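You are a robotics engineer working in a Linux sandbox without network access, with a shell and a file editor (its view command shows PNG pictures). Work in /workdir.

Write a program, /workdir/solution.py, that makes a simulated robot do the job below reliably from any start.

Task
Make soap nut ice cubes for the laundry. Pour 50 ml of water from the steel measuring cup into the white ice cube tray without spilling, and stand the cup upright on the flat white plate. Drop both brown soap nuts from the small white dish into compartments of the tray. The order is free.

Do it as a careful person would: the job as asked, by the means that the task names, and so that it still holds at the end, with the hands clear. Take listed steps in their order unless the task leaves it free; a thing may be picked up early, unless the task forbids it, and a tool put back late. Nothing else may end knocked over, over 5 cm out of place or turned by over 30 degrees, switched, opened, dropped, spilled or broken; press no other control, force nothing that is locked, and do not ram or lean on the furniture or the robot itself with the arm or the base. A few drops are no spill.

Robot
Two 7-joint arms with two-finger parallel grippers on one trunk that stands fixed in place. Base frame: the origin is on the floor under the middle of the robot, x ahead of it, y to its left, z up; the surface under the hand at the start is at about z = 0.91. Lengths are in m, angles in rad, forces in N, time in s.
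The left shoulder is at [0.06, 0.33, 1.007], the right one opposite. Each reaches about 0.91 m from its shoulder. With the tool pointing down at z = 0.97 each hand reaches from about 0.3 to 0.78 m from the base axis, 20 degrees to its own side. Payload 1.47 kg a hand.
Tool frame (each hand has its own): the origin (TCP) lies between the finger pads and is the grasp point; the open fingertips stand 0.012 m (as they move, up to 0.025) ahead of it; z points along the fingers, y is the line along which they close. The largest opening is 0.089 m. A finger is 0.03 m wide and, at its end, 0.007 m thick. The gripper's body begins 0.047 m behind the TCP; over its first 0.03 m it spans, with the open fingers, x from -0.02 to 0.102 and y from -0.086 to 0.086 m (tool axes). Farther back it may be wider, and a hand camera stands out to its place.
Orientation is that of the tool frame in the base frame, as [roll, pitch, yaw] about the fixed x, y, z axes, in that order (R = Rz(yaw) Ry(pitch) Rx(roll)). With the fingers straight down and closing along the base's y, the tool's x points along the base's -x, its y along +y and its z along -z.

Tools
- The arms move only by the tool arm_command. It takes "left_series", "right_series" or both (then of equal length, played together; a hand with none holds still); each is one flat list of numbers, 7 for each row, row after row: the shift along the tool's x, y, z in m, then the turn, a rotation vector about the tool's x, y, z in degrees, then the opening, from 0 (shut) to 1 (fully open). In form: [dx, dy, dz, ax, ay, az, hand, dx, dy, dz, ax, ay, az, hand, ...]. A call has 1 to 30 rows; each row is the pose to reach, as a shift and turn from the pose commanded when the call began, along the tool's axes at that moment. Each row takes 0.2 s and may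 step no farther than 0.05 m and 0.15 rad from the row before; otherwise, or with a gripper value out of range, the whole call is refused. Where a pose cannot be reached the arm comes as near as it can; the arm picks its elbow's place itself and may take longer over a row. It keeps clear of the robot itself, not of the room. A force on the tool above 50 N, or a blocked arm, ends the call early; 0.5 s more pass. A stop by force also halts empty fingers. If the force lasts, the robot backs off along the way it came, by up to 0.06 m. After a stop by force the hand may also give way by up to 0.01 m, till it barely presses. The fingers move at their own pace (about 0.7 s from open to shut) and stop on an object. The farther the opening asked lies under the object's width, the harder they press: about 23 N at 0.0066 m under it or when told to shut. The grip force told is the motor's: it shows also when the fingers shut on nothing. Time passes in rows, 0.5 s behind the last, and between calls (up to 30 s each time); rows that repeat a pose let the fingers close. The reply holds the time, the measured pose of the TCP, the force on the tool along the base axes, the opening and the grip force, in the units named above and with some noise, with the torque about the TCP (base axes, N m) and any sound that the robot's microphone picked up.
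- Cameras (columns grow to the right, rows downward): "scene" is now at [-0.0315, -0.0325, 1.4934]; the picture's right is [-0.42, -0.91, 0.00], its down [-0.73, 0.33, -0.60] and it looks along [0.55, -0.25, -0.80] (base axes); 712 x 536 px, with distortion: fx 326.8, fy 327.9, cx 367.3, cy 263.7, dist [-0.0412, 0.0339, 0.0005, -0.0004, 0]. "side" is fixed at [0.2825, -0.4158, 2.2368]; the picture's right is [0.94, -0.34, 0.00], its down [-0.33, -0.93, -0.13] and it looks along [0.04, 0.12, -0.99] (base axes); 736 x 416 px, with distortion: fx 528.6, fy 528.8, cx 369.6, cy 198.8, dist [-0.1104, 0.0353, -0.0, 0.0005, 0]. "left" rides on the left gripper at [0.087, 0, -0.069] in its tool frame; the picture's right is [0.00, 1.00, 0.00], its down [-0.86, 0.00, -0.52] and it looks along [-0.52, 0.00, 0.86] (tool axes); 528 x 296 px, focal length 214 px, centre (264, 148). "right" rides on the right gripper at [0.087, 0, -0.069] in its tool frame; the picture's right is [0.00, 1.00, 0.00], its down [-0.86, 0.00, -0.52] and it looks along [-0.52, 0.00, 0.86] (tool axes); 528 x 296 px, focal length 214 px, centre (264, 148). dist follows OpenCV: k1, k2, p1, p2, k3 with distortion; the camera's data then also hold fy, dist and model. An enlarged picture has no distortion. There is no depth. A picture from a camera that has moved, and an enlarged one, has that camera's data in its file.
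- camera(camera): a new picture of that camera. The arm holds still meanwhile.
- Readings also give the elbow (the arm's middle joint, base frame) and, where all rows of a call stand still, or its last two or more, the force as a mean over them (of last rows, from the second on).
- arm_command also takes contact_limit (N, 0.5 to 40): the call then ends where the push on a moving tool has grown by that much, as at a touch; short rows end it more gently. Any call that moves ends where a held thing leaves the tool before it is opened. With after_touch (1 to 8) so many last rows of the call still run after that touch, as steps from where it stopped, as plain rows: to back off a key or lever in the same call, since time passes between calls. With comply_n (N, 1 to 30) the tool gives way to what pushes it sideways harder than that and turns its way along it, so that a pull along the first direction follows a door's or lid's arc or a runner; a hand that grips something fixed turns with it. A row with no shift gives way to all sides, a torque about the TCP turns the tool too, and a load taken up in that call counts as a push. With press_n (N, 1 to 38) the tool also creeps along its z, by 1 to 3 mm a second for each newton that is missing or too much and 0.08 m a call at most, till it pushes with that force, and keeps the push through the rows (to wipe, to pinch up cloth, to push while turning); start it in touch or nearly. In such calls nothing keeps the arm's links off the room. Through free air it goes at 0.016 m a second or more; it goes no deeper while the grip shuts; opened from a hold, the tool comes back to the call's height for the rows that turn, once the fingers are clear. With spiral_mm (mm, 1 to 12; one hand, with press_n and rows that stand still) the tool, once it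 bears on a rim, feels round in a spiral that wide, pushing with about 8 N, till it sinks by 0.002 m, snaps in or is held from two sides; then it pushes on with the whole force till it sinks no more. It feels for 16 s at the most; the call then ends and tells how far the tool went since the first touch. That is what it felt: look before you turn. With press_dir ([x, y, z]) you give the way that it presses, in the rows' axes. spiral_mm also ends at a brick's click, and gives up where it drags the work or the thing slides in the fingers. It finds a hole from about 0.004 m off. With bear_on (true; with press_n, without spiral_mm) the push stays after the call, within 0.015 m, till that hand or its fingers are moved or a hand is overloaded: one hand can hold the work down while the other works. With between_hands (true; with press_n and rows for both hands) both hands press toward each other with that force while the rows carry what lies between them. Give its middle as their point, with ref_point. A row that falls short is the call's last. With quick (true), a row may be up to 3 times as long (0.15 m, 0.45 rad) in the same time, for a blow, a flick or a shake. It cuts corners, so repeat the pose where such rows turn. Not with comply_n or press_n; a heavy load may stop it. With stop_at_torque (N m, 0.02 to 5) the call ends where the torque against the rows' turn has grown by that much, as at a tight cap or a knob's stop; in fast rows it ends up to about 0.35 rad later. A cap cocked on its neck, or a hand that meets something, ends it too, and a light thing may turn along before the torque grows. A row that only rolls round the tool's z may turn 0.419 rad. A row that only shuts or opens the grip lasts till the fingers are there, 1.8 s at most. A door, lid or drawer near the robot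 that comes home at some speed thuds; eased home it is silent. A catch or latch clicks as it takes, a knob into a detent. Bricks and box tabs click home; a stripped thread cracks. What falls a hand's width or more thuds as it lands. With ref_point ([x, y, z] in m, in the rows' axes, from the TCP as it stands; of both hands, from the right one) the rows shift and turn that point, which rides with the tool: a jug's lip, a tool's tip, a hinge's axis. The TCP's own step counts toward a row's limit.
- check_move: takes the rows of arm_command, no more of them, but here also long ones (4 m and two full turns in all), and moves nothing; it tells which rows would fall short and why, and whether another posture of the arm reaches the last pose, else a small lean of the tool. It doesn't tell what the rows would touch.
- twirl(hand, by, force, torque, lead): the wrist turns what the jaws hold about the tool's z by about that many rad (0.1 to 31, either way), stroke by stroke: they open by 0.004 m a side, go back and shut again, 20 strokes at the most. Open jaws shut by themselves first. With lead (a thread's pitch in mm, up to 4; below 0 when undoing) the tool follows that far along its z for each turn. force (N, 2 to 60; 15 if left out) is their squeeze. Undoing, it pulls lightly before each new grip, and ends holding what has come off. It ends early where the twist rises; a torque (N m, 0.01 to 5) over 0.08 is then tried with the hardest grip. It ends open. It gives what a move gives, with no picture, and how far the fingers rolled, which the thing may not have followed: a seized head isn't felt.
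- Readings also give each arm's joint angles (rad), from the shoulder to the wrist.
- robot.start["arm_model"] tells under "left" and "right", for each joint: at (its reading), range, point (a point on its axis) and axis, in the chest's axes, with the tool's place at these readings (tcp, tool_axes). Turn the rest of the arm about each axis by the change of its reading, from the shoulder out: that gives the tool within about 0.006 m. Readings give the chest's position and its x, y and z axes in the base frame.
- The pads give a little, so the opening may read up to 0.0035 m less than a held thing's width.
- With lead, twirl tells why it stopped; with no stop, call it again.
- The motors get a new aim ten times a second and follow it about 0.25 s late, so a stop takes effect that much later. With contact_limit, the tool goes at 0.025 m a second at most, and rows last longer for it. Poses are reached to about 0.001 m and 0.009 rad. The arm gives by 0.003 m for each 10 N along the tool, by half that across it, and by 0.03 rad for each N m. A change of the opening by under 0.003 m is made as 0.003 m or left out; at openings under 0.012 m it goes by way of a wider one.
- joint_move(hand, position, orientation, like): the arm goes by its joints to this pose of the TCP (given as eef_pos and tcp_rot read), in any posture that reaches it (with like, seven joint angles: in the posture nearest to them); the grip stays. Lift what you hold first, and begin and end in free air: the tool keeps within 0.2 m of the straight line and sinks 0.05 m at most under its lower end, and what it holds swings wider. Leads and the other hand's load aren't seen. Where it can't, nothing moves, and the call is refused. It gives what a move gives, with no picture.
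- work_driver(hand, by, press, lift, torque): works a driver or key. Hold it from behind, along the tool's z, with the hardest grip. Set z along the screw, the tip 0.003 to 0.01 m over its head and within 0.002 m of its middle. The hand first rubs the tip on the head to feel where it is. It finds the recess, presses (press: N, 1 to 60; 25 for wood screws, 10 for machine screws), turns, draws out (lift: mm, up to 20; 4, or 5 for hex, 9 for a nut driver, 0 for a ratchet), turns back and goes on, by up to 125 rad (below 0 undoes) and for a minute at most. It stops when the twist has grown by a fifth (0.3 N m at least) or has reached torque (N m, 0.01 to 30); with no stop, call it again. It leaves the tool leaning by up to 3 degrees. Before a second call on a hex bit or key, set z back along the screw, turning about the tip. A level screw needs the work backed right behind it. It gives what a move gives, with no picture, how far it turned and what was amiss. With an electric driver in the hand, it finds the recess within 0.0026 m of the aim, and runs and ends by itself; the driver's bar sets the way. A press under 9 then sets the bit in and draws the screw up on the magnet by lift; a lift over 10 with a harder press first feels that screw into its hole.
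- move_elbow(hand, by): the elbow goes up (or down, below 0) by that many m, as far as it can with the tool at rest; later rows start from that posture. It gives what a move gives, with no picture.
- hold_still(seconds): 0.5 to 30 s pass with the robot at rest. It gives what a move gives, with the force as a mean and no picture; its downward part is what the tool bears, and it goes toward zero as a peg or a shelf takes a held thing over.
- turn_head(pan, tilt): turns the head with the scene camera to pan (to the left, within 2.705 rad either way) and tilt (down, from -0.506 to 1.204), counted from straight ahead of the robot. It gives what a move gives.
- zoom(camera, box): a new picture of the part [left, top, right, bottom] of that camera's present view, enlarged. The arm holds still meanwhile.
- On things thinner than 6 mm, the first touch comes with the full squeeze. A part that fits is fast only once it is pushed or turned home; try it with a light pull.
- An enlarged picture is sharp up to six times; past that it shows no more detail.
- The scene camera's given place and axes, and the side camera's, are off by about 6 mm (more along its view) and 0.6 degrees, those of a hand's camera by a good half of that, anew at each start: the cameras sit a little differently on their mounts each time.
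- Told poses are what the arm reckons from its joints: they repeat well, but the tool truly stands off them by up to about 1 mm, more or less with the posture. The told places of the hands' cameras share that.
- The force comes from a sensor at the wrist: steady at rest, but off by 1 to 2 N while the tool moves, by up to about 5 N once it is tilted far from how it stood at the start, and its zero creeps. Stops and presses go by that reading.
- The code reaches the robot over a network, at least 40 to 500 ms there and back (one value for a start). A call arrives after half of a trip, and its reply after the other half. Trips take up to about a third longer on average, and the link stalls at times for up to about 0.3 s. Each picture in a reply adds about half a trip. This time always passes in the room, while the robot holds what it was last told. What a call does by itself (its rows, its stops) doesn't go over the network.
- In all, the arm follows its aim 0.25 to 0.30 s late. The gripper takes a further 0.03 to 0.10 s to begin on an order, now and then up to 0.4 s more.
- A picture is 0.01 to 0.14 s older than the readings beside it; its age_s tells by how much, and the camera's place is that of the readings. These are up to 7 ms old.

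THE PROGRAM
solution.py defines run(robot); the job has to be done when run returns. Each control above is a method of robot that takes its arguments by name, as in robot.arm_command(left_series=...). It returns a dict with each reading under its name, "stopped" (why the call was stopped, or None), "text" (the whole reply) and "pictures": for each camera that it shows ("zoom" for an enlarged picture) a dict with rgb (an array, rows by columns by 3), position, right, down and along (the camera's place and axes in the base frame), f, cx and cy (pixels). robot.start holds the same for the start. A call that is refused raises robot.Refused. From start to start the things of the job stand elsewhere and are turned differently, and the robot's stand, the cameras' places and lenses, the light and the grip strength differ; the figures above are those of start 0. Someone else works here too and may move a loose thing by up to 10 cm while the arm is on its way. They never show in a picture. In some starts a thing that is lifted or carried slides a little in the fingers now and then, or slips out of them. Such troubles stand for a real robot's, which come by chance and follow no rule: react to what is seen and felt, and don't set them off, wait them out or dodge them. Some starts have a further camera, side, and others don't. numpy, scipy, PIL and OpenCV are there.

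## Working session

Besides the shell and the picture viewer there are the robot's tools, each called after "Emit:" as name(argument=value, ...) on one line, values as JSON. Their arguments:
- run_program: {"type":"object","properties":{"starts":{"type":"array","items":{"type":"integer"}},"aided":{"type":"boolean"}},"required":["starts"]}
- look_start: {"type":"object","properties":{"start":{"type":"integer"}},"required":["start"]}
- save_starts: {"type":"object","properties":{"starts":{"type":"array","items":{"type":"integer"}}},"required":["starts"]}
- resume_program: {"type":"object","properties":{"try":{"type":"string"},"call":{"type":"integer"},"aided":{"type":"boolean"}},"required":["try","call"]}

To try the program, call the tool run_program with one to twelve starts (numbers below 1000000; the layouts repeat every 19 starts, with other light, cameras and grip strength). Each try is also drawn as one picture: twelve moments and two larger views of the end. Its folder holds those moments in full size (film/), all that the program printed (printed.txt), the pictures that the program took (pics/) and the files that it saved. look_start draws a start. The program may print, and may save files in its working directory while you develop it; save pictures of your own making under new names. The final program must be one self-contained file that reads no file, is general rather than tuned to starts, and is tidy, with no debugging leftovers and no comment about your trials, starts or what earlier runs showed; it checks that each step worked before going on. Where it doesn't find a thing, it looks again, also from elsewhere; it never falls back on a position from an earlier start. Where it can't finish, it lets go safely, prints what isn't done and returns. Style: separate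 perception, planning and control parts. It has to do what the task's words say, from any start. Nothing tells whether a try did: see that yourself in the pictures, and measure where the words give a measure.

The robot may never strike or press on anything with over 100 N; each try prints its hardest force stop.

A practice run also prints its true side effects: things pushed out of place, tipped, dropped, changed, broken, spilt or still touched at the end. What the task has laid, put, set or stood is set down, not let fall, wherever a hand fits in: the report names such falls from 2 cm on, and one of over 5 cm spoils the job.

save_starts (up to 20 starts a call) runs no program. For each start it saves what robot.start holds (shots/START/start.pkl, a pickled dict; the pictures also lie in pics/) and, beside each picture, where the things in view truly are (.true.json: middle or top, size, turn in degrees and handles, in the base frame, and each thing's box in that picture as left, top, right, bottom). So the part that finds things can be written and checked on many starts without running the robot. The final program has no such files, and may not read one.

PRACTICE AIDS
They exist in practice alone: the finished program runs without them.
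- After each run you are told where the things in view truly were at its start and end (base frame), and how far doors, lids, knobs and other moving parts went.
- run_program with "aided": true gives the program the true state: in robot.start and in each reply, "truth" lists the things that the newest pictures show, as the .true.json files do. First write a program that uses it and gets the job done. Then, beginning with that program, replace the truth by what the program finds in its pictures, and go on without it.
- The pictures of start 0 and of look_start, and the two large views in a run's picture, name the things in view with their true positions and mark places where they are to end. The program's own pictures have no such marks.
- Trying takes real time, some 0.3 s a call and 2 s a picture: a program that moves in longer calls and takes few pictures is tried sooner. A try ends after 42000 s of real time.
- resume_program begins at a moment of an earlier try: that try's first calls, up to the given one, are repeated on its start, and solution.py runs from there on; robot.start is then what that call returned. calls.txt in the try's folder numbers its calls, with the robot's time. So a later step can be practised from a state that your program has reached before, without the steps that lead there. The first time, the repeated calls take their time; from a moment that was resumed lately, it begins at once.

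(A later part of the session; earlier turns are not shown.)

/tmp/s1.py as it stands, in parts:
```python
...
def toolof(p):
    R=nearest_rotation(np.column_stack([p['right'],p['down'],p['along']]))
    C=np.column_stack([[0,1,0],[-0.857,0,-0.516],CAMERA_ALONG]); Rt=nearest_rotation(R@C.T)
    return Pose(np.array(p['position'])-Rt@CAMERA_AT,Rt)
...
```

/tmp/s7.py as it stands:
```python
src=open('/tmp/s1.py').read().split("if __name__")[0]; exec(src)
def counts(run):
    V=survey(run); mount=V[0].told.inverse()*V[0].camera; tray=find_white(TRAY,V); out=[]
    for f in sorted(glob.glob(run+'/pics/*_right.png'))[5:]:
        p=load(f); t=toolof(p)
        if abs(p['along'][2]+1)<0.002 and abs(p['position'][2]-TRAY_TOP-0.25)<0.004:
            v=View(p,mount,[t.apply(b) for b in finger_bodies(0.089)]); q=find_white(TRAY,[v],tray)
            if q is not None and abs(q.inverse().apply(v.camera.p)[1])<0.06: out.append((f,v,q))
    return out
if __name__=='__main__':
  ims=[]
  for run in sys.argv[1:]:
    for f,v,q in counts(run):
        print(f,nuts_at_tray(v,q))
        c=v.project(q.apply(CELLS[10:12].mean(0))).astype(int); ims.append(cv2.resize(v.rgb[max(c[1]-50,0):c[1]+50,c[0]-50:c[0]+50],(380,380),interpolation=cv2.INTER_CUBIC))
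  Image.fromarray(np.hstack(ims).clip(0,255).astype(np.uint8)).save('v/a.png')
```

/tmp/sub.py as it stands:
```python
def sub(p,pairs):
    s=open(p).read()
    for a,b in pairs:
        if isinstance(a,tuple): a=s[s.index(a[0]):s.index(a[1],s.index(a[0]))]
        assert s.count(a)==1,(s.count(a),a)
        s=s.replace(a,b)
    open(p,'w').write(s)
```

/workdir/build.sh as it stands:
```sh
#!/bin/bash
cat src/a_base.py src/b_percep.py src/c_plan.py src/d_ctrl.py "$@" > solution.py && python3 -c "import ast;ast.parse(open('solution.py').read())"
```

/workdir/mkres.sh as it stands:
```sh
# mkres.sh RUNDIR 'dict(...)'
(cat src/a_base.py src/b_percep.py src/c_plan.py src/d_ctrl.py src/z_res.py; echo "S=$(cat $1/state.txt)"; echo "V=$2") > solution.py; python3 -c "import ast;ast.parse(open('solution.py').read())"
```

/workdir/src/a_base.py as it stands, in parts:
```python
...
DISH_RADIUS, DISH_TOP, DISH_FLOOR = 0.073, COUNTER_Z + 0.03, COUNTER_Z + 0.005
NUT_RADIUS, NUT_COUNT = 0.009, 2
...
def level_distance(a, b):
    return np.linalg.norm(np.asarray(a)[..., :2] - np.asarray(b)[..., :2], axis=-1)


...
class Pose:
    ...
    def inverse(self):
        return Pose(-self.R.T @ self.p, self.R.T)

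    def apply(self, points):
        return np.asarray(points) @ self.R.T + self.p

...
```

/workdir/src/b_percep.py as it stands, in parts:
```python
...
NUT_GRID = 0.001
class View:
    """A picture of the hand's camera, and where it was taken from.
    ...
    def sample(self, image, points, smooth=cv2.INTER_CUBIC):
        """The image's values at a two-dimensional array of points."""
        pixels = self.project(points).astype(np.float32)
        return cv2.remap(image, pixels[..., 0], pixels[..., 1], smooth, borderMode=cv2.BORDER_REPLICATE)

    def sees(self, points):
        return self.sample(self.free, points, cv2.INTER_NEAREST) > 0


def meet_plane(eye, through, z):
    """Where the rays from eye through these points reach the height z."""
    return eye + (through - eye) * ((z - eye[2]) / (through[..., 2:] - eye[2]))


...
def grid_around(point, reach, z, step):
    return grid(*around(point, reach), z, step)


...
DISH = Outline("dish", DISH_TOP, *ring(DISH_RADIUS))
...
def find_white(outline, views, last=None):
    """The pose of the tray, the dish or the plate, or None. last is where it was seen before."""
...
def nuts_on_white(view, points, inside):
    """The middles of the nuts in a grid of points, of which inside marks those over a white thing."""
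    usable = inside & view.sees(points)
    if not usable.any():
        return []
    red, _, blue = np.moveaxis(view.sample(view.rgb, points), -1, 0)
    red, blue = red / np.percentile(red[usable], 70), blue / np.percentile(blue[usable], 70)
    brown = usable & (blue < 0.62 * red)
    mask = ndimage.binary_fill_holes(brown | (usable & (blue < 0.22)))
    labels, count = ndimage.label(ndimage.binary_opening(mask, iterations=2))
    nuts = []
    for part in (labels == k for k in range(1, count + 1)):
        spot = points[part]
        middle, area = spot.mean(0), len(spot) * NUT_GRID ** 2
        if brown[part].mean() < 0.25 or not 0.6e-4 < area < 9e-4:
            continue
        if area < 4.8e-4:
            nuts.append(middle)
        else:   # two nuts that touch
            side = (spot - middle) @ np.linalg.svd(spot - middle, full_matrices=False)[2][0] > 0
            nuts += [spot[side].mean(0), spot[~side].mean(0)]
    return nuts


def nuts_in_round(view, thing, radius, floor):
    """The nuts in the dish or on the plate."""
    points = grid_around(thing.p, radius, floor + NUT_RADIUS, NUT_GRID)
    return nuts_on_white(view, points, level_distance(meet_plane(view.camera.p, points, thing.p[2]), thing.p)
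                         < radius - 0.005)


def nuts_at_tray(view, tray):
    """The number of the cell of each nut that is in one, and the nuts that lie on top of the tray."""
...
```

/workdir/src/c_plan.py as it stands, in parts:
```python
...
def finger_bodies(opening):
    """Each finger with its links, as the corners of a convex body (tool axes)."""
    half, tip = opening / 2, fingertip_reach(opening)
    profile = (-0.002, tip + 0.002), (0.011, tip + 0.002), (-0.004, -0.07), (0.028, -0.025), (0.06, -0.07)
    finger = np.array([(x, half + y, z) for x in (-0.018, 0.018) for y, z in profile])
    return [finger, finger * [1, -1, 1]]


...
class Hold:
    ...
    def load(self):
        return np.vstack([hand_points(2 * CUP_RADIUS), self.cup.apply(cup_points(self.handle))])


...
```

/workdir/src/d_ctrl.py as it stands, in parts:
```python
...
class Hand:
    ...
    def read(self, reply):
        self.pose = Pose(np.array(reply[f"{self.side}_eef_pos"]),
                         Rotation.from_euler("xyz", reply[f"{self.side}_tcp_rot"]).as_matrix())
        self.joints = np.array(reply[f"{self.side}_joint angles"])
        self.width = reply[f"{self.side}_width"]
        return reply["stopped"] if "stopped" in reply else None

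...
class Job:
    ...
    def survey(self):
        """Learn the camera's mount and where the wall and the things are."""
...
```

View /workdir/v/a.png

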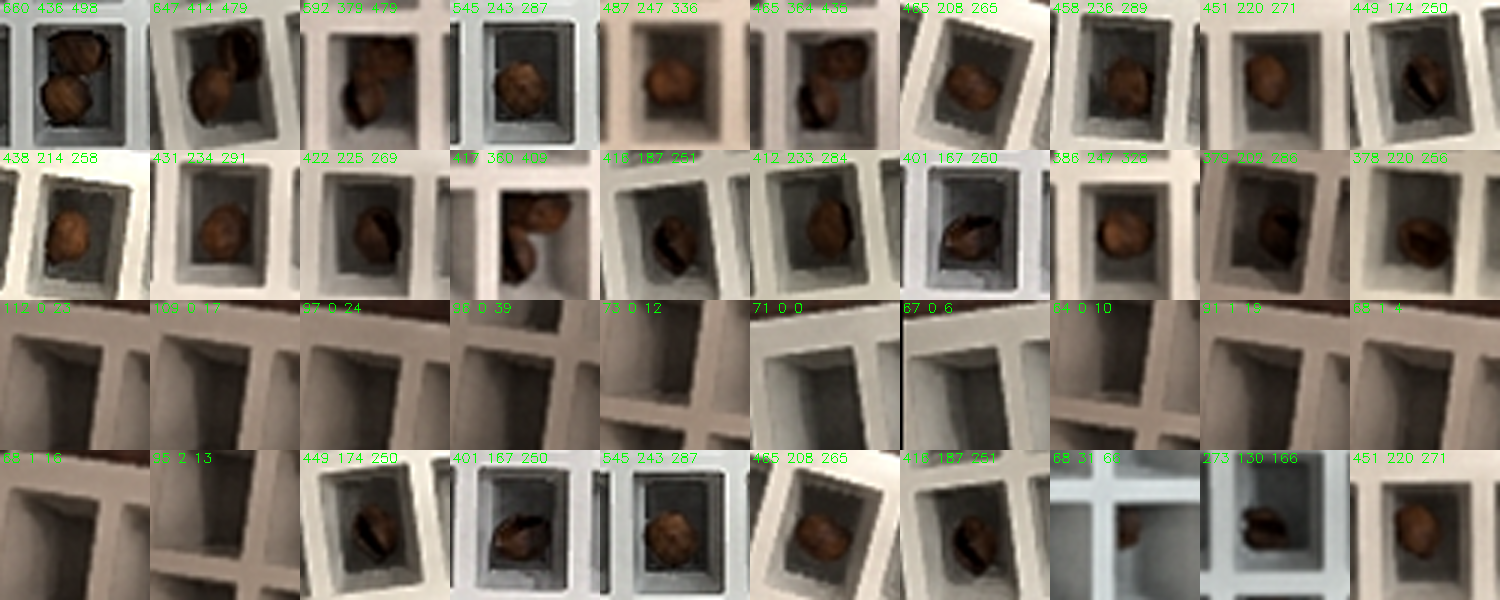

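```bash
cd /workdir && python3 - <<'E'
exec(open('/tmp/sub.py').read())
sub('src/b_percep.py',[
(('''        middle, area = spot.mean(0), len(spot) * NUT_GRID ** 2''','''            nuts.append(middle)'''),
'''        middle, area, brown_area = spot.mean(0), len(spot) * NUT_GRID ** 2, brown[part].sum() * NUT_GRID ** 2
        if brown_area < 0.3e-4 or not 0.6e-4 < area < 9e-4:
            continue
        if area < 4e-4 or brown_area < 3.3e-4:   # a shadow adds to the area, but isn't brown
'''),
])
E
cat > /tmp/s10.py <<'E'
exec(open('/tmp/s7.py').read().split("if __name__=='__main__':\n  ims")[0])
A=[]
for run in sorted(glob.glob('runs/03[01]_*')+glob.glob('runs/02[4589]_*')):
    V=survey(run); mount=V[0].told.inverse()*V[0].camera; dish=find_white(DISH,V); out=[]
    for f in sorted(glob.glob(run+'/pics/*_right.png'))[5:22]:
        p=load(f); t=toolof(p); top=abs(p['along'][2]+1)<0.002 and level_distance(p['position'],dish.p)<0.03; hover=t.R[2,2]<-0.999 and level_distance(t.p,dish.p)<0.06
        if not(top or hover): continue
        v=View(p,mount,[t.apply(b) for b in finger_bodies(0.089 if top else 0.038)]); q=find_white(DISH,[v],dish)
        if q is None: continue
        points = grid_around(q.p, DISH_RADIUS, DISH_FLOOR + NUT_RADIUS, NUT_GRID)
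        usable=(level_distance(meet_plane(v.camera.p, points, q.p[2]), q.p)< DISH_RADIUS - 0.005)&v.sees(points)
        red,_,blue=np.moveaxis(v.sample(v.rgb,points),-1,0); red, blue = red / np.percentile(red[usable], 70), blue / np.percentile(blue[usable], 70)
        brown = usable & (blue < 0.62 * red); mask = ndimage.binary_fill_holes(brown | (usable & (blue < 0.22)))
        labels, count = ndimage.label(ndimage.binary_opening(mask, iterations=2))
        A+=[(int((labels==k).sum()),int(brown[labels==k].sum())) for k in range(1,count+1)]
        out.append(len(nuts_in_round(v,q,DISH_RADIUS,DISH_FLOOR)))
    print(run[5:],out,[len(nuts_at_tray(v,q)[0]) for f,v,q in counts(run)[:6]],flush=True)
print(sorted(A)[::-1][:12],sorted(A,key=lambda a:-a[1])[:12],sorted(A,key=lambda a:a[1])[:12])
E
python3 /tmp/s10.py
```

```text
024_start1012 [2, 1, 1] [0, 1, 2]
024_start1018 [2, 2, 1, 1] [0, 1, 2]
024_start1021 [2, 1, 1] [0, 1, 2]
024_start1035 [2, 1, 1] [0, 1, 2]
025_start1026 [2, 2, 1, 1] [0, 1, 2]
025_start1027 [2, 1, 1, 0] [0, 0, 2, 2, 1, 2]
025_start1028 [2, 1, 1] [0, 1, 2]
025_start1029 [2, 1, 1] [0, 1, 2]
025_start1030 [2, 1, 1] [0, 1, 2]
025_start1032 [2, 1, 1] [0, 1, 2]
025_start1033 [2, 1, 1] [0, 1, 2]
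025_start1034 [2, 2, 1, 1, 1, 1] [0, 1, 1, 2]
025_start1036 [2, 1, 1] [0, 1, 2]
025_start1038 [2, 1, 1] [0, 1, 2]
025_start1041 [2, 1, 1] [0, 1, 2]
025_start1042 [2, 1, 1] [0, 1, 2]
028_start1045 [2, 2, 1, 1] [2]
028_start1046 [2, 2, 1, 1, 0, 0] [1, 1, 1, 1, 1, 1]
028_start1048 [2, 2, 1, 1] [2]
028_start1052 [2, 2, 1, 1, 0] [1, 1, 1, 1, 2]
028_start1054 [2, 2, 1, 1, 0, 0] [1, 1, 1, 1, 1, 1]
028_start1057 [2, 2, 1, 1, 0] [2, 1, 2, 2]
029_start1046 [2, 2, 1, 1] [1, 1, 1, 2]
029_start1047 [2, 2, 1, 1] [1, 1, 1, 2]
029_start1050 [2, 2, 1, 1, 0] [0, 0, 0, 1, 1, 1]
029_start1054 [2, 2, 1, 1] [1, 1, 0, 2]
029_start1060 [2, 2, 1, 1] [1, 1, 1, 2]
029_start1061 [2, 2, 1, 1, 0] [0, 0, 0, 0, 1, 1]
030_start1049 [2, 2, 1, 1] [1, 2]
030_start1051 [2, 2, 1, 1] [1, 2]
030_start1056 [2, 2, 1, 1] [1, 2]
030_start1059 [2, 2, 1, 1] [1, 2]
030_start1062 [2, 2, 1, 1] [1, 2]
030_start1063 [2, 2, 1, 1] [1, 2]
031_start1064 [2, 2, 1, 1, 0] [1, 2]
031_start1065 [2, 2, 1, 1, 0] [1, 2]
031_start1066 [2, 2, 1, 1, 0] [1, 2]
031_start1067 [2, 2, 1, 1, 0] [1, 2]
031_start1068 [2, 2, 1, 1, 0] [1, 2]
031_start1069 [2, 2, 1, 1, 0] [1, 2]
[(266, 265), (263, 261), (260, 258), (260, 197), (256, 231), (255, 233), (254, 242), (249, 207), (246, 234), (246, 213), (245, 223), (244, 212)] [(266, 265), (263, 261), (260, 258), (254, 242), (246, 234), (255, 233), (256, 231), (230, 226), (245, 223), (243, 223), (233, 221), (222, 219)] [(175, 99), (178, 107), (178, 107), (205, 109), (191, 110), (195, 111), (187, 115), (188, 117), (210, 118), (122, 119), (198, 119), (122, 119)]
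```

```bash
cd /workdir && ./build.sh && awk 'length>110' solution.py | wc -l && wc -l solution.py && python -c "import solution; print('ok')" && diff sol_031.py solution.py
```

```text
0
1720 solution.py
ok
527,528c527,528
<         middle, area = spot.mean(0), len(spot) * NUT_GRID ** 2
<         if brown[part].mean() < 0.25 or not 0.6e-4 < area < 9e-4:
---
>         middle, area, brown_area = spot.mean(0), len(spot) * NUT_GRID ** 2, brown[part].sum() * NUT_GRID ** 2
>         if brown_area < 0.3e-4 or not 0.6e-4 < area < 9e-4:
530c530
<         if area < 4.8e-4:
---
>         if area < 4e-4 or brown_area < 3.3e-4:   # a shadow adds to the area, but isn't brown
```

```bash
cd /workdir && cat solution.py | sed -n 1,520p
```

```text
"""Soap nut ice cubes: two nuts and 50 ml of water into the tray, the cup onto the plate.

Three parts: perception (pictures of the right hand's camera), planning (a model of
the arm and of the room) and control (the steps of the job, each of them checked).
Lengths are in m, angles in rad and volumes in ml, all in the robot's base frame.
"""
from collections import Counter
from contextlib import suppress
from copy import copy
from dataclasses import dataclass, replace
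from functools import cached_property
from itertools import combinations, product

import cv2
import numpy as np
from scipy import ndimage, optimize
from scipy.spatial.transform import Rotation

# The things of the job.
COUNTER_Z = 0.91
CUP_RADIUS, CUP_HEIGHT = 0.0397, 0.0517
CUP_WALL_RADIUS, CUP_FLOOR_RADIUS, CUP_DEPTH = 0.036, 0.0353, 0.05
CUP_INNER_RADIUS = 0.0346                 # of a cylinder that holds as much as the cup
HANDLE_REACH, HANDLE_WIDTH = 0.126, 0.019
TRAY_SIZE, TRAY_TOP = np.array([0.27, 0.105]), COUNTER_Z + 0.032
CELL_PITCH, CELL_SIZE = np.array([0.035, 0.0445]), np.array([0.028, 0.0375])
PLATE_RADIUS, PLATE_TOP, PLATE_FLOOR = 0.099, COUNTER_Z + 0.02, COUNTER_Z + 0.006
DISH_RADIUS, DISH_TOP, DISH_FLOOR = 0.073, COUNTER_Z + 0.03, COUNTER_Z + 0.005
NUT_RADIUS, NUT_COUNT = 0.009, 2
WATER_WANTED = 50.0
WORK_AREA = (0.2, -0.75), (0.8, 0.2)      # corners of the part of the counter that the right hand reaches

# The hand and its camera (tool axes).
FULL_OPENING = 0.089
CAMERA_AT = np.array([0.087, 0.0, -0.069])
CAMERA_ALONG = np.array([-0.516, 0.0, 0.857])

UP = np.array([0.0, 0.0, 1.0])


class Failure(Exception):
    """A step could not be done."""


def heading(angle):
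    """Level unit vector(s) at this angle from the base's x."""
    angle = np.asarray(angle, float)
    return np.stack([np.cos(angle), np.sin(angle), 0 * angle], -1)


def bearing(vector):
    return float(np.arctan2(vector[1], vector[0]))


def wrap(angle):
    return (angle + np.pi) % (2 * np.pi) - np.pi


def unit(vectors):
    return vectors / np.linalg.norm(vectors, axis=-1, keepdims=True)


def turn(vector):
    return Rotation.from_rotvec(vector).as_matrix()


def rotation_vector(matrix):
    return Rotation.from_matrix(matrix).as_rotvec()


def nearest_rotation(matrix):
    return Rotation.from_matrix(matrix).as_matrix()


def at_height(point, z):
    return np.array([point[0], point[1], z])


def level_distance(a, b):
    return np.linalg.norm(np.asarray(a)[..., :2] - np.asarray(b)[..., :2], axis=-1)


@dataclass(frozen=True)
class Pose:
    """A place p and an orientation R."""
    p: np.ndarray
    R: np.ndarray

    def __mul__(self, other):
        return Pose(self.p + self.R @ other.p, self.R @ other.R)

    def inverse(self):
        return Pose(-self.R.T @ self.p, self.R.T)

    def apply(self, points):
        return np.asarray(points) @ self.R.T + self.p

    def shifted(self, shift):
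        return Pose(self.p + shift, self.R)

    def angle_to(self, other):
        return np.linalg.norm(rotation_vector(self.R.T @ other.R))

    @property
    def yaw(self):
        return bearing(self.R[:, 0])


def upright(point, yaw=0.0):
    """The pose of a thing that stands level, with its x along yaw."""
    return Pose(np.asarray(point, float), turn(UP * yaw))


# ------------------------------------------------------------------------------------------
# Perception
# ------------------------------------------------------------------------------------------

NUT_GRID = 0.001


class View:
    """A picture of the hand's camera, and where it was taken from.

    mount is the camera's true pose in the frame that the robot tells; each group of
    points in blockers (base frame) is a convex body that hides what lies behind it."""

    def __init__(self, picture, mount, blockers=()):
        self.rgb = picture["rgb"].astype(np.float32)
        self.focal, self.centre = picture["f"], np.array([picture["cx"], picture["cy"]]) - 0.5
        axes = np.column_stack([picture["right"], picture["down"], picture["along"]])
        self.told = Pose(np.array(picture["position"]), nearest_rotation(axes))
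        self.camera = self.told * mount
        grey = self.rgb.mean(2)
        self.shade = np.log(grey + 0.1 * np.percentile(grey, 95) + 1)
        self.free = np.zeros(grey.shape, np.uint8)
        self.free[2:-2, 2:-2] = 1
        for body in blockers:
            cv2.fillConvexPoly(self.free, cv2.convexHull(self.project(body).round().astype(np.int32)), 0)

    def within(self, frame):
        """The same view, for points that are given in this frame."""
        view = copy(self)
        view.camera = frame.inverse() * self.camera
        return view

    def project(self, points):
        local = self.camera.inverse().apply(points)
        return self.centre + self.focal * local[..., :2] / np.maximum(local[..., 2:], 1e-3)

    def sample(self, image, points, smooth=cv2.INTER_CUBIC):
        """The image's values at a two-dimensional array of points."""
        pixels = self.project(points).astype(np.float32)
        return cv2.remap(image, pixels[..., 0], pixels[..., 1], smooth, borderMode=cv2.BORDER_REPLICATE)

    def sees(self, points):
        return self.sample(self.free, points, cv2.INTER_NEAREST) > 0


def meet_plane(eye, through, z):
    """Where the rays from eye through these points reach the height z."""
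    return eye + (through - eye) * ((z - eye[2]) / (through[..., 2:] - eye[2]))


def grid(low, high, z, step):
    """Level grid of points; its rows go along x and its columns along y."""
    x, y = np.meshgrid(np.arange(low[0], high[0], step), np.arange(low[1], high[1], step), indexing="ij")
    return np.stack([x, y, np.full_like(x, z)], -1)


def around(point, reach):
    return point[:2] - reach, point[:2] + reach


def grid_around(point, reach, z, step):
    return grid(*around(point, reach), z, step)


def small_pose(numbers):
    return Pose(np.asarray(numbers[:3]), turn(numbers[3:]))


def shows_counter(view, points):
    """Which points of a grid the view shows in the counter's red-brown."""
    white = view.rgb[view.shade >= np.percentile(view.shade, 90)].mean(0)
    red, green, _ = np.moveaxis(cv2.GaussianBlur(view.sample(view.rgb, points) / white, (0, 0), 2.0), -1, 0)
    return view.sees(points) & (red > 1.18 * green)


def counter_matches(first, second):
    """Pairs of points at which two views put the same patch of the counter's grain."""
    half, slack, points = 14, 14, grid(*WORK_AREA, COUNTER_Z, 0.0015)
    shades = [view.sample(view.shade, points) for view in (first, second)]
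    grains = [cv2.GaussianBlur(shade, (0, 0), 1.0) - cv2.GaussianBlur(shade, (0, 0), 5.0) for shade in shades]
    usable = shows_counter(first, points) & shows_counter(second, points)
    usable = ndimage.minimum_filter(usable, 2 * half + 5)
    pairs, edge = [], half + slack
    for i in range(edge, points.shape[0] - edge, 10):
        for j in range(edge, points.shape[1] - edge, 10):
            if not usable[i, j]:
                continue
            score = cv2.matchTemplate(grains[1][i - edge:i + edge + 1, j - edge:j + edge + 1],
                                      grains[0][i - half:i + half + 1, j - half:j + half + 1],
                                      cv2.TM_CCOEFF_NORMED)
            a, b = np.unravel_index(score.argmax(), score.shape)
            if score[a, b] > 0.5 and 0 < min(a, b) and max(a, b) < 2 * slack:
                shift = [a + peak_offset(score[a - 1:a + 2, b]), b + peak_offset(score[a, b - 1:b + 2])]
                pairs.append([points[i, j], points[i, j] + np.r_[np.subtract(shift, slack) * 0.0015, 0]])
    return np.reshape(pairs, (-1, 2, 3))


def peak_offset(three):
    return 0.5 * (three[0] - three[2]) / min(three[0] - 2 * three[1] + three[2], -1e-9)


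def calibrate(views):
    """Find the camera's mount by which the views agree on the counter; the views take it on.

    Returns the mount and the number of patches that it brings together."""
    numbers, agreeing = np.zeros(6), 0
    for tolerance in (0.003, 0.0007):
        sights = []
        for first, second in combinations(views, 2):
            pairs = counter_matches(first, second)
            sights.append([(view.told, view.camera.inverse().apply(pairs[:, k]))
                           for k, view in enumerate((first, second))])

        def gaps(numbers):
            def place(told, local):
                camera = told * small_pose(numbers)
                return meet_plane(camera.p, camera.apply(local), COUNTER_Z)[:, :2]
            return np.vstack([place(*a) - place(*b) for a, b in sights])

        def misfit(numbers):
            return np.r_[gaps(numbers).ravel(), numbers * np.repeat([0.05, 0.03], 3)]

        numbers = optimize.least_squares(misfit, numbers, loss="cauchy", f_scale=tolerance).x
        agreeing = int((np.linalg.norm(gaps(numbers), axis=1) < 0.0012).sum())
        for view in views:
            view.camera = view.told * small_pose(numbers)
    return small_pose(numbers), agreeing


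def find_wall(views):
    """The y at which the dark counter ends at the light wall on the right, or None."""
    points = grid((0.33, -0.9), (0.6, -0.42), COUNTER_Z, 0.002)
    rise, seen = 0.0, 0.0
    for view in views:
        sees = ndimage.minimum_filter(view.sees(points), 9)
        slope = ndimage.gaussian_filter1d(view.sample(view.shade, points), 1.5, axis=1, order=1)
        rise, seen = rise + (np.tanh(-slope / 0.06) * sees).sum(0), seen + sees.sum(0)
    score = rise / np.maximum(seen, points.shape[0])
    peaks = np.flatnonzero((score == ndimage.maximum_filter1d(score, 9)) & (score > 0.5))
    return float(points[0, peaks[-1], 1]) if len(peaks) else None


def find_front(views):
    """The x of the counter's front edge, or None."""
    points = grid((0.1, -0.5), (0.5, 0.1), COUNTER_Z, 0.002)
    counter = sum(shows_counter(view, points).sum(1) for view in views)
    seen = sum(view.sees(points).sum(1) for view in views)
    share = ndimage.minimum_filter1d(counter / np.maximum(seen, 1), 11)
    return float(points[(share > 0.1).argmax(), 0, 0]) - 0.01 if share.max() > 0.5 else None


@dataclass(frozen=True)
class Outline:
    """The edges of a thing's top, in its own frame: points, and normals from light to dark.

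    Of a shiny thing's edge, either side may be the lighter."""
    name: str
    top: float
    points: np.ndarray
    normals: np.ndarray
    yaws: tuple = (0.0,)
    shiny: bool = False


def ring(radius, count=120):
    normals = heading(np.linspace(0, 2 * np.pi, count, endpoint=False))
    return radius * normals, normals


def frame(middle, size, corner, spacing):
    """Points and outward normals along the sides of a rectangle, without its corners."""
    points, normals = [], []
    for across, along in ((0, 1), (1, 0)):
        half = size[along] / 2 - corner
        for side, offset in product((-1, 1), np.linspace(-half, half, int(2 * half / spacing) + 1)):
            normals.append(side * np.eye(3)[across])
            points.append(middle + normals[-1] * size[across] / 2 + np.eye(3)[along] * offset)
    return np.array(points), np.array(normals)


CELLS = np.array([[(i - 3) * CELL_PITCH[0], (j - 0.5) * CELL_PITCH[1], 0.0]
                  for i in range(7) for j in range(2)])


def tray_edges():
    border = frame(np.zeros(3), TRAY_SIZE, 0.012, 0.003)
    cells = [frame(cell, CELL_SIZE, 0.005, 0.008) for cell in CELLS]
    return (np.vstack([border[0]] + [points for points, _ in cells]),
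            np.vstack([border[1]] + [-normals for _, normals in cells]))


TRAY = Outline("tray", TRAY_TOP, *tray_edges(), yaws=tuple(np.radians(np.arange(0, 180, 2))))
PLATE = Outline("plate", PLATE_TOP, *ring(PLATE_RADIUS))
DISH = Outline("dish", DISH_TOP, *ring(DISH_RADIUS))
CUP = Outline("cup", COUNTER_Z + CUP_HEIGHT, *ring(CUP_RADIUS), shiny=True)


def edge_field(views, points, either_way, faint=0.03):
    """Sum over the views of the direction from light to dark (complex), and how many see each point.

    With either_way the angles are doubled, so that opposite directions count alike."""
    field, seen = 0.0, 0.0
    for view in views:
        shade = view.sample(view.shade, points)
        fall = -(ndimage.gaussian_filter(shade, 1.0, order=(1, 0))
                 + 1j * ndimage.gaussian_filter(shade, 1.0, order=(0, 1)))
        direction = fall / np.hypot(np.abs(fall), faint)
        sees = ndimage.minimum_filter(view.sees(points), 5)
        field, seen = field + sees * (direction ** 2 if either_way else direction), seen + sees
    return field, seen


def search(outline, views, area, rise=0.0, step=0.002):
    """The pose within area at which the views show the outline best, and a score up to 1.

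    rise is the height over the counter of what the thing stands on."""
    size = int(np.linalg.norm(outline.points, axis=1).max() / step) + 2
    points = grid(np.subtract(area[0], size * step), np.add(area[1], size * step), outline.top + rise, step)
    field, seen = edge_field(views, points, outline.shiny)
    layers = np.dstack([field.real, field.imag]).astype(np.float32)
    best = (None, 0.0)
    for yaw in outline.yaws:
        R = turn(UP * yaw)
        i, j = (np.round(outline.points @ R.T / step).astype(int) + size).T[:2]
        normals = ((outline.normals @ R.T) @ [1, 1j, 0]) ** (2 if outline.shiny else 1)
        template = np.zeros((2 * size + 1, 2 * size + 1, 3), np.float32)
        np.add.at(template, (i, j), np.column_stack([normals.real, normals.imag, np.ones(len(i))]))
        count = cv2.matchTemplate(seen.astype(np.float32), template[..., 2], cv2.TM_CCORR)
        least = 0.4 * len(i) * min(len(views), 3)
        score = cv2.matchTemplate(layers, template[..., :2], cv2.TM_CCORR) / np.maximum(count, least)
        a, b = np.unravel_index(score.argmax(), score.shape)
        if score[a, b] > best[1]:
            best = upright(points[a + size, b + size], yaw), float(score[a, b])
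    return best


def fit(outline, view, pose, reach):
    """Shift and turn pose till the outline lies on the view's edges, looking this far for them."""
    pixel = np.linalg.norm(pose.p - view.camera.p) / view.focal
    step, width = pixel / 3, 0.8 * pixel
    offsets = np.arange(-reach - 3 * width, reach + 3 * width, step)
    lanes = pose.apply(outline.points[:, None] + outline.normals[:, None] * offsets[:, None])
    fall = -ndimage.gaussian_filter1d(view.sample(view.shade, lanes), width / step, axis=1, order=1)
    peak = np.where(np.abs(offsets) <= reach, fall, -np.inf).argmax(1)
    seen = view.sees(lanes)[:, np.abs(offsets) <= 0.002].all(1)
    found = lanes[np.arange(len(lanes)), peak][seen]
    if seen.mean() < 0.2:
        return pose

    def moved(numbers):
        return pose * upright([*numbers[:2], 0.0], numbers[2] if len(outline.yaws) > 1 else 0.0)

    def misfit(numbers):
        return ((moved(numbers).inverse().apply(found) - outline.points[seen]) * outline.normals[seen]).sum(1)

    return moved(optimize.least_squares(misfit, np.zeros(3), loss="cauchy", f_scale=width / 2).x)


def find_white(outline, views, last=None):
    """The pose of the tray, the dish or the plate, or None. last is where it was seen before."""
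    pose, score = search(outline, views, WORK_AREA if last is None else around(last.p, 0.12))
    if last is not None:
        unmoved, unmoved_score = search(replace(outline, yaws=(last.yaw,)), views, around(last.p, 0.006))
        if unmoved_score > score - 0.05:
            pose, score = unmoved, unmoved_score
    if score < 0.6:
        return None
    if len(views) == 1:
        for reach in (0.004, 0.002):
            pose = fit(outline, views[0], pose, reach)
    return pose


def find_cup(views, area):
    """Roughly where the rim of an upright cup is, on the counter or on something flat, or None."""
    best, best_score = None, 0.35
    for floor in (COUNTER_Z, PLATE_FLOOR, PLATE_TOP, TRAY_TOP):
        pose, score = search(CUP, views, area, floor - COUNTER_Z)
        score -= 2 * (floor - COUNTER_Z)
        if score > best_score:
            best, best_score = pose.p, score
    return best


def rim_scores(view, rims, blur):
    """How clearly an enlarged picture shows an upright cup's rim at each of rims, from 0 to about 1.

    The rim has two circles of edges, its outline and the step inside it, with none next to them."""
    fall = (ndimage.gaussian_filter(view.shade, 0.8, order=(0, 1))
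            + 1j * ndimage.gaussian_filter(view.shade, 0.8, order=(1, 0)))
    field = view.free * (fall / np.hypot(np.abs(fall), 0.02)) ** 2
    layers = cv2.GaussianBlur(np.dstack([field.real, field.imag]).astype(np.float32), (0, 0), blur)
    middle, circle = rims.mean(0), ring(1.0, 90)[0]
    outline = view.project(middle + CUP_RADIUS * circle) @ [1, 1j]
    normals = -np.exp(2j * np.angle(np.roll(outline, -1) - np.roll(outline, 1)))
    scores = 0.0
    for radius, depth, weight in ((0.04, 0.0, 1.0), (0.0412, 0.0, -0.7),
                                  (0.0377, 0.0029, 1.0), (0.0365, 0.0029, -0.7)):
        edge = radius * circle - depth * UP
        through = meet_plane(view.camera.p, middle + edge, middle[2])
        shown = (depth == 0) | (level_distance(through, middle) < CUP_RADIUS - 0.0007)
        values = view.sample(layers, rims[:, None] + edge[shown], cv2.INTER_LINEAR)
        scores += weight * (values[..., 0] @ normals.real[shown] + values[..., 1] @ normals.imag[shown])
    return scores / len(circle)


def lattice(*spans):
    """All combinations of the values from low to high, for each (low, high, step) of spans."""
    return np.array(list(product(*(np.arange(low, high + step / 2, step) for low, high, step in spans))))


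def measure_rim(view, rough):
    """The middle of the rim of a standing cup in an enlarged picture, or None."""
    rim, ray = rough, rough - view.camera.p
    axes = np.array([[1, 0, 0], [0, 1, 0], 1.5 * ray / ray[2]])
    for reach, step, blur in ((0.007, 0.0005, 1.5), (0.001, 0.0001, 1.0)):
        rims = rim + lattice(*[(-reach, reach, step)] * 2, (-reach, reach, 2 * step)) @ axes
        scores = rim_scores(view, rims, blur)
        rim = rims[scores.argmax()]
    return rim if scores.max() > 0.6 else None


def slide_in_fingers(view, cup):
    """The pose of the held cup, shifted in its own x and z till its rim fits the picture, or None.

    The water's edge looks like a rim that has slid far down, so a long slide needs a higher score."""
    local = view.within(cup)
    for forth, down, step, enough in ((0.003, 0.004, 0.0005, 0.45), (0.009, 0.04, 0.001, 0.3)):
        slides = lattice((-forth, forth, 0.0003), (-0.0012, 0.0012, 0.0006), (-down, 0.004, step))
        scores = rim_scores(local, slides, 1.0) + 4 * np.minimum(slides[:, 2], 0)
        if scores.max() > enough:
            return cup * upright(slides[scores.argmax()])
    return None


def swivel_in_fingers(view, cup, water):
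    """The pose of the held cup, swung about the line between the pads till its floor fits the picture.

    It goes by the crease round the back of the floor, which seems higher where water covers it."""
    angles = np.radians(np.arange(-16, 6, 0.125))
    crease = CUP_FLOOR_RADIUS * heading(np.radians(np.arange(110, 251))) - CUP_DEPTH * UP
    points = np.array([cup.apply(crease @ turn([0.0, angle, 0.0]).T) for angle in angles])
    height = 1e-6 * water / (np.pi * CUP_INNER_RADIUS ** 2)
    surface = cup.apply([(height - CUP_DEPTH) * UP, [CUP_INNER_RADIUS, 0, 0]])[:, 2].min()
    points[..., 2] += 0.25 * np.maximum(surface - points[..., 2], 0)
    pixel = max(view.focal / 388, 0.8)
    detail = np.abs(cv2.GaussianBlur(view.shade, (0, 0), 0.7 * pixel)
                    - cv2.GaussianBlur(view.shade, (0, 0), 1.8 * pixel))
    score = view.sample(detail / (detail + 0.02), points, cv2.INTER_LINEAR).mean(1)
    score = ndimage.gaussian_filter1d(score, 3)
    score -= np.percentile(score, 25)
    peaks = (score == ndimage.maximum_filter1d(score, 11)) & (score > 0.55 * score.max())
    return cup * Pose(np.zeros(3), turn([0.0, angles[peaks.argmax()], 0.0]))


def find_held_cup(view, expected, water):
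    """The pose of the cup in the fingers, with about this many ml in it, or None."""
    cup = expected
    for _ in range(2):
        cup = slide_in_fingers(view, cup)
        if cup is None:
            return None
        cup = swivel_in_fingers(view, cup, water)
    return cup


def find_handle(views, rim):
    """The direction of the handle of the cup with this rim, and its lead over any other direction."""
    points = grid_around(rim, HANDLE_REACH + 0.01, rim[2], 0.001)
    field, seen = edge_field(views, points, either_way=True, faint=0.012)
    yaws = np.radians(np.arange(360))
    middle = rim + heading(yaws)[:, None] * np.arange(0.046, HANDLE_REACH - 0.012, 0.001)[:, None]
    sides = []
    for side in (-1, 1):
        edge = middle + heading(yaws + side * np.pi / 2)[:, None] * HANDLE_WIDTH / 2
        i, j, _ = np.moveaxis(np.round((edge - points[0, 0]) / 0.001).astype(int), -1, 0)
        agreement = (field[i, j] * -np.exp(-2j * yaws)[:, None]).real
        sides.append(agreement.sum(1) / np.maximum(seen[i, j].sum(1), 0.6 * i.shape[1]))
    score = np.min(sides, axis=0)
    best = yaws[score.argmax()]
    return float(wrap(best)), float(score.max() - score[np.abs(wrap(yaws - best)) > 0.4].max())


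def water_in(view, rim):
    """The ml in an upright cup, from the line on its far wall below which the wall looks blue.

    That line lies 0.8 mm under the surface. Returns None if no such line stands out."""
    depths = np.arange(0.008, CUP_DEPTH + 0.003, 0.0001)
    around = bearing(rim - view.camera.p) + np.linspace(-1.2, 1.2, 120)
    wall = rim + heading(around) * CUP_WALL_RADIUS - depths[:, None, None] * UP
    red, green, blue = np.moveaxis(view.sample(view.rgb, wall).clip(0, 255) + 10, -1, 0)
    step = ndimage.gaussian_filter1d(np.log((green + blue) / (2 * red)), 5, axis=0, order=1,
                                     mode="nearest").mean(1)
    line_at = step.argmax()
    elsewhere = step[np.abs(depths - depths[line_at]) > 0.002].max()
    if step[line_at] < 1.4 * elsewhere:
        return None
    return 1e6 * np.pi * CUP_INNER_RADIUS ** 2 * (CUP_DEPTH - depths[line_at] + 0.0008)


def nuts_on_white(view, points, inside):
    """The middles of the nuts in a grid of points, of which inside marks those over a white thing."""
    usable = inside & view.sees(points)
    if not usable.any():
        return []
    red, _, blue = np.moveaxis(view.sample(view.rgb, points), -1, 0)
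    red, blue = red / np.percentile(red[usable], 70), blue / np.percentile(blue[usable], 70)
```

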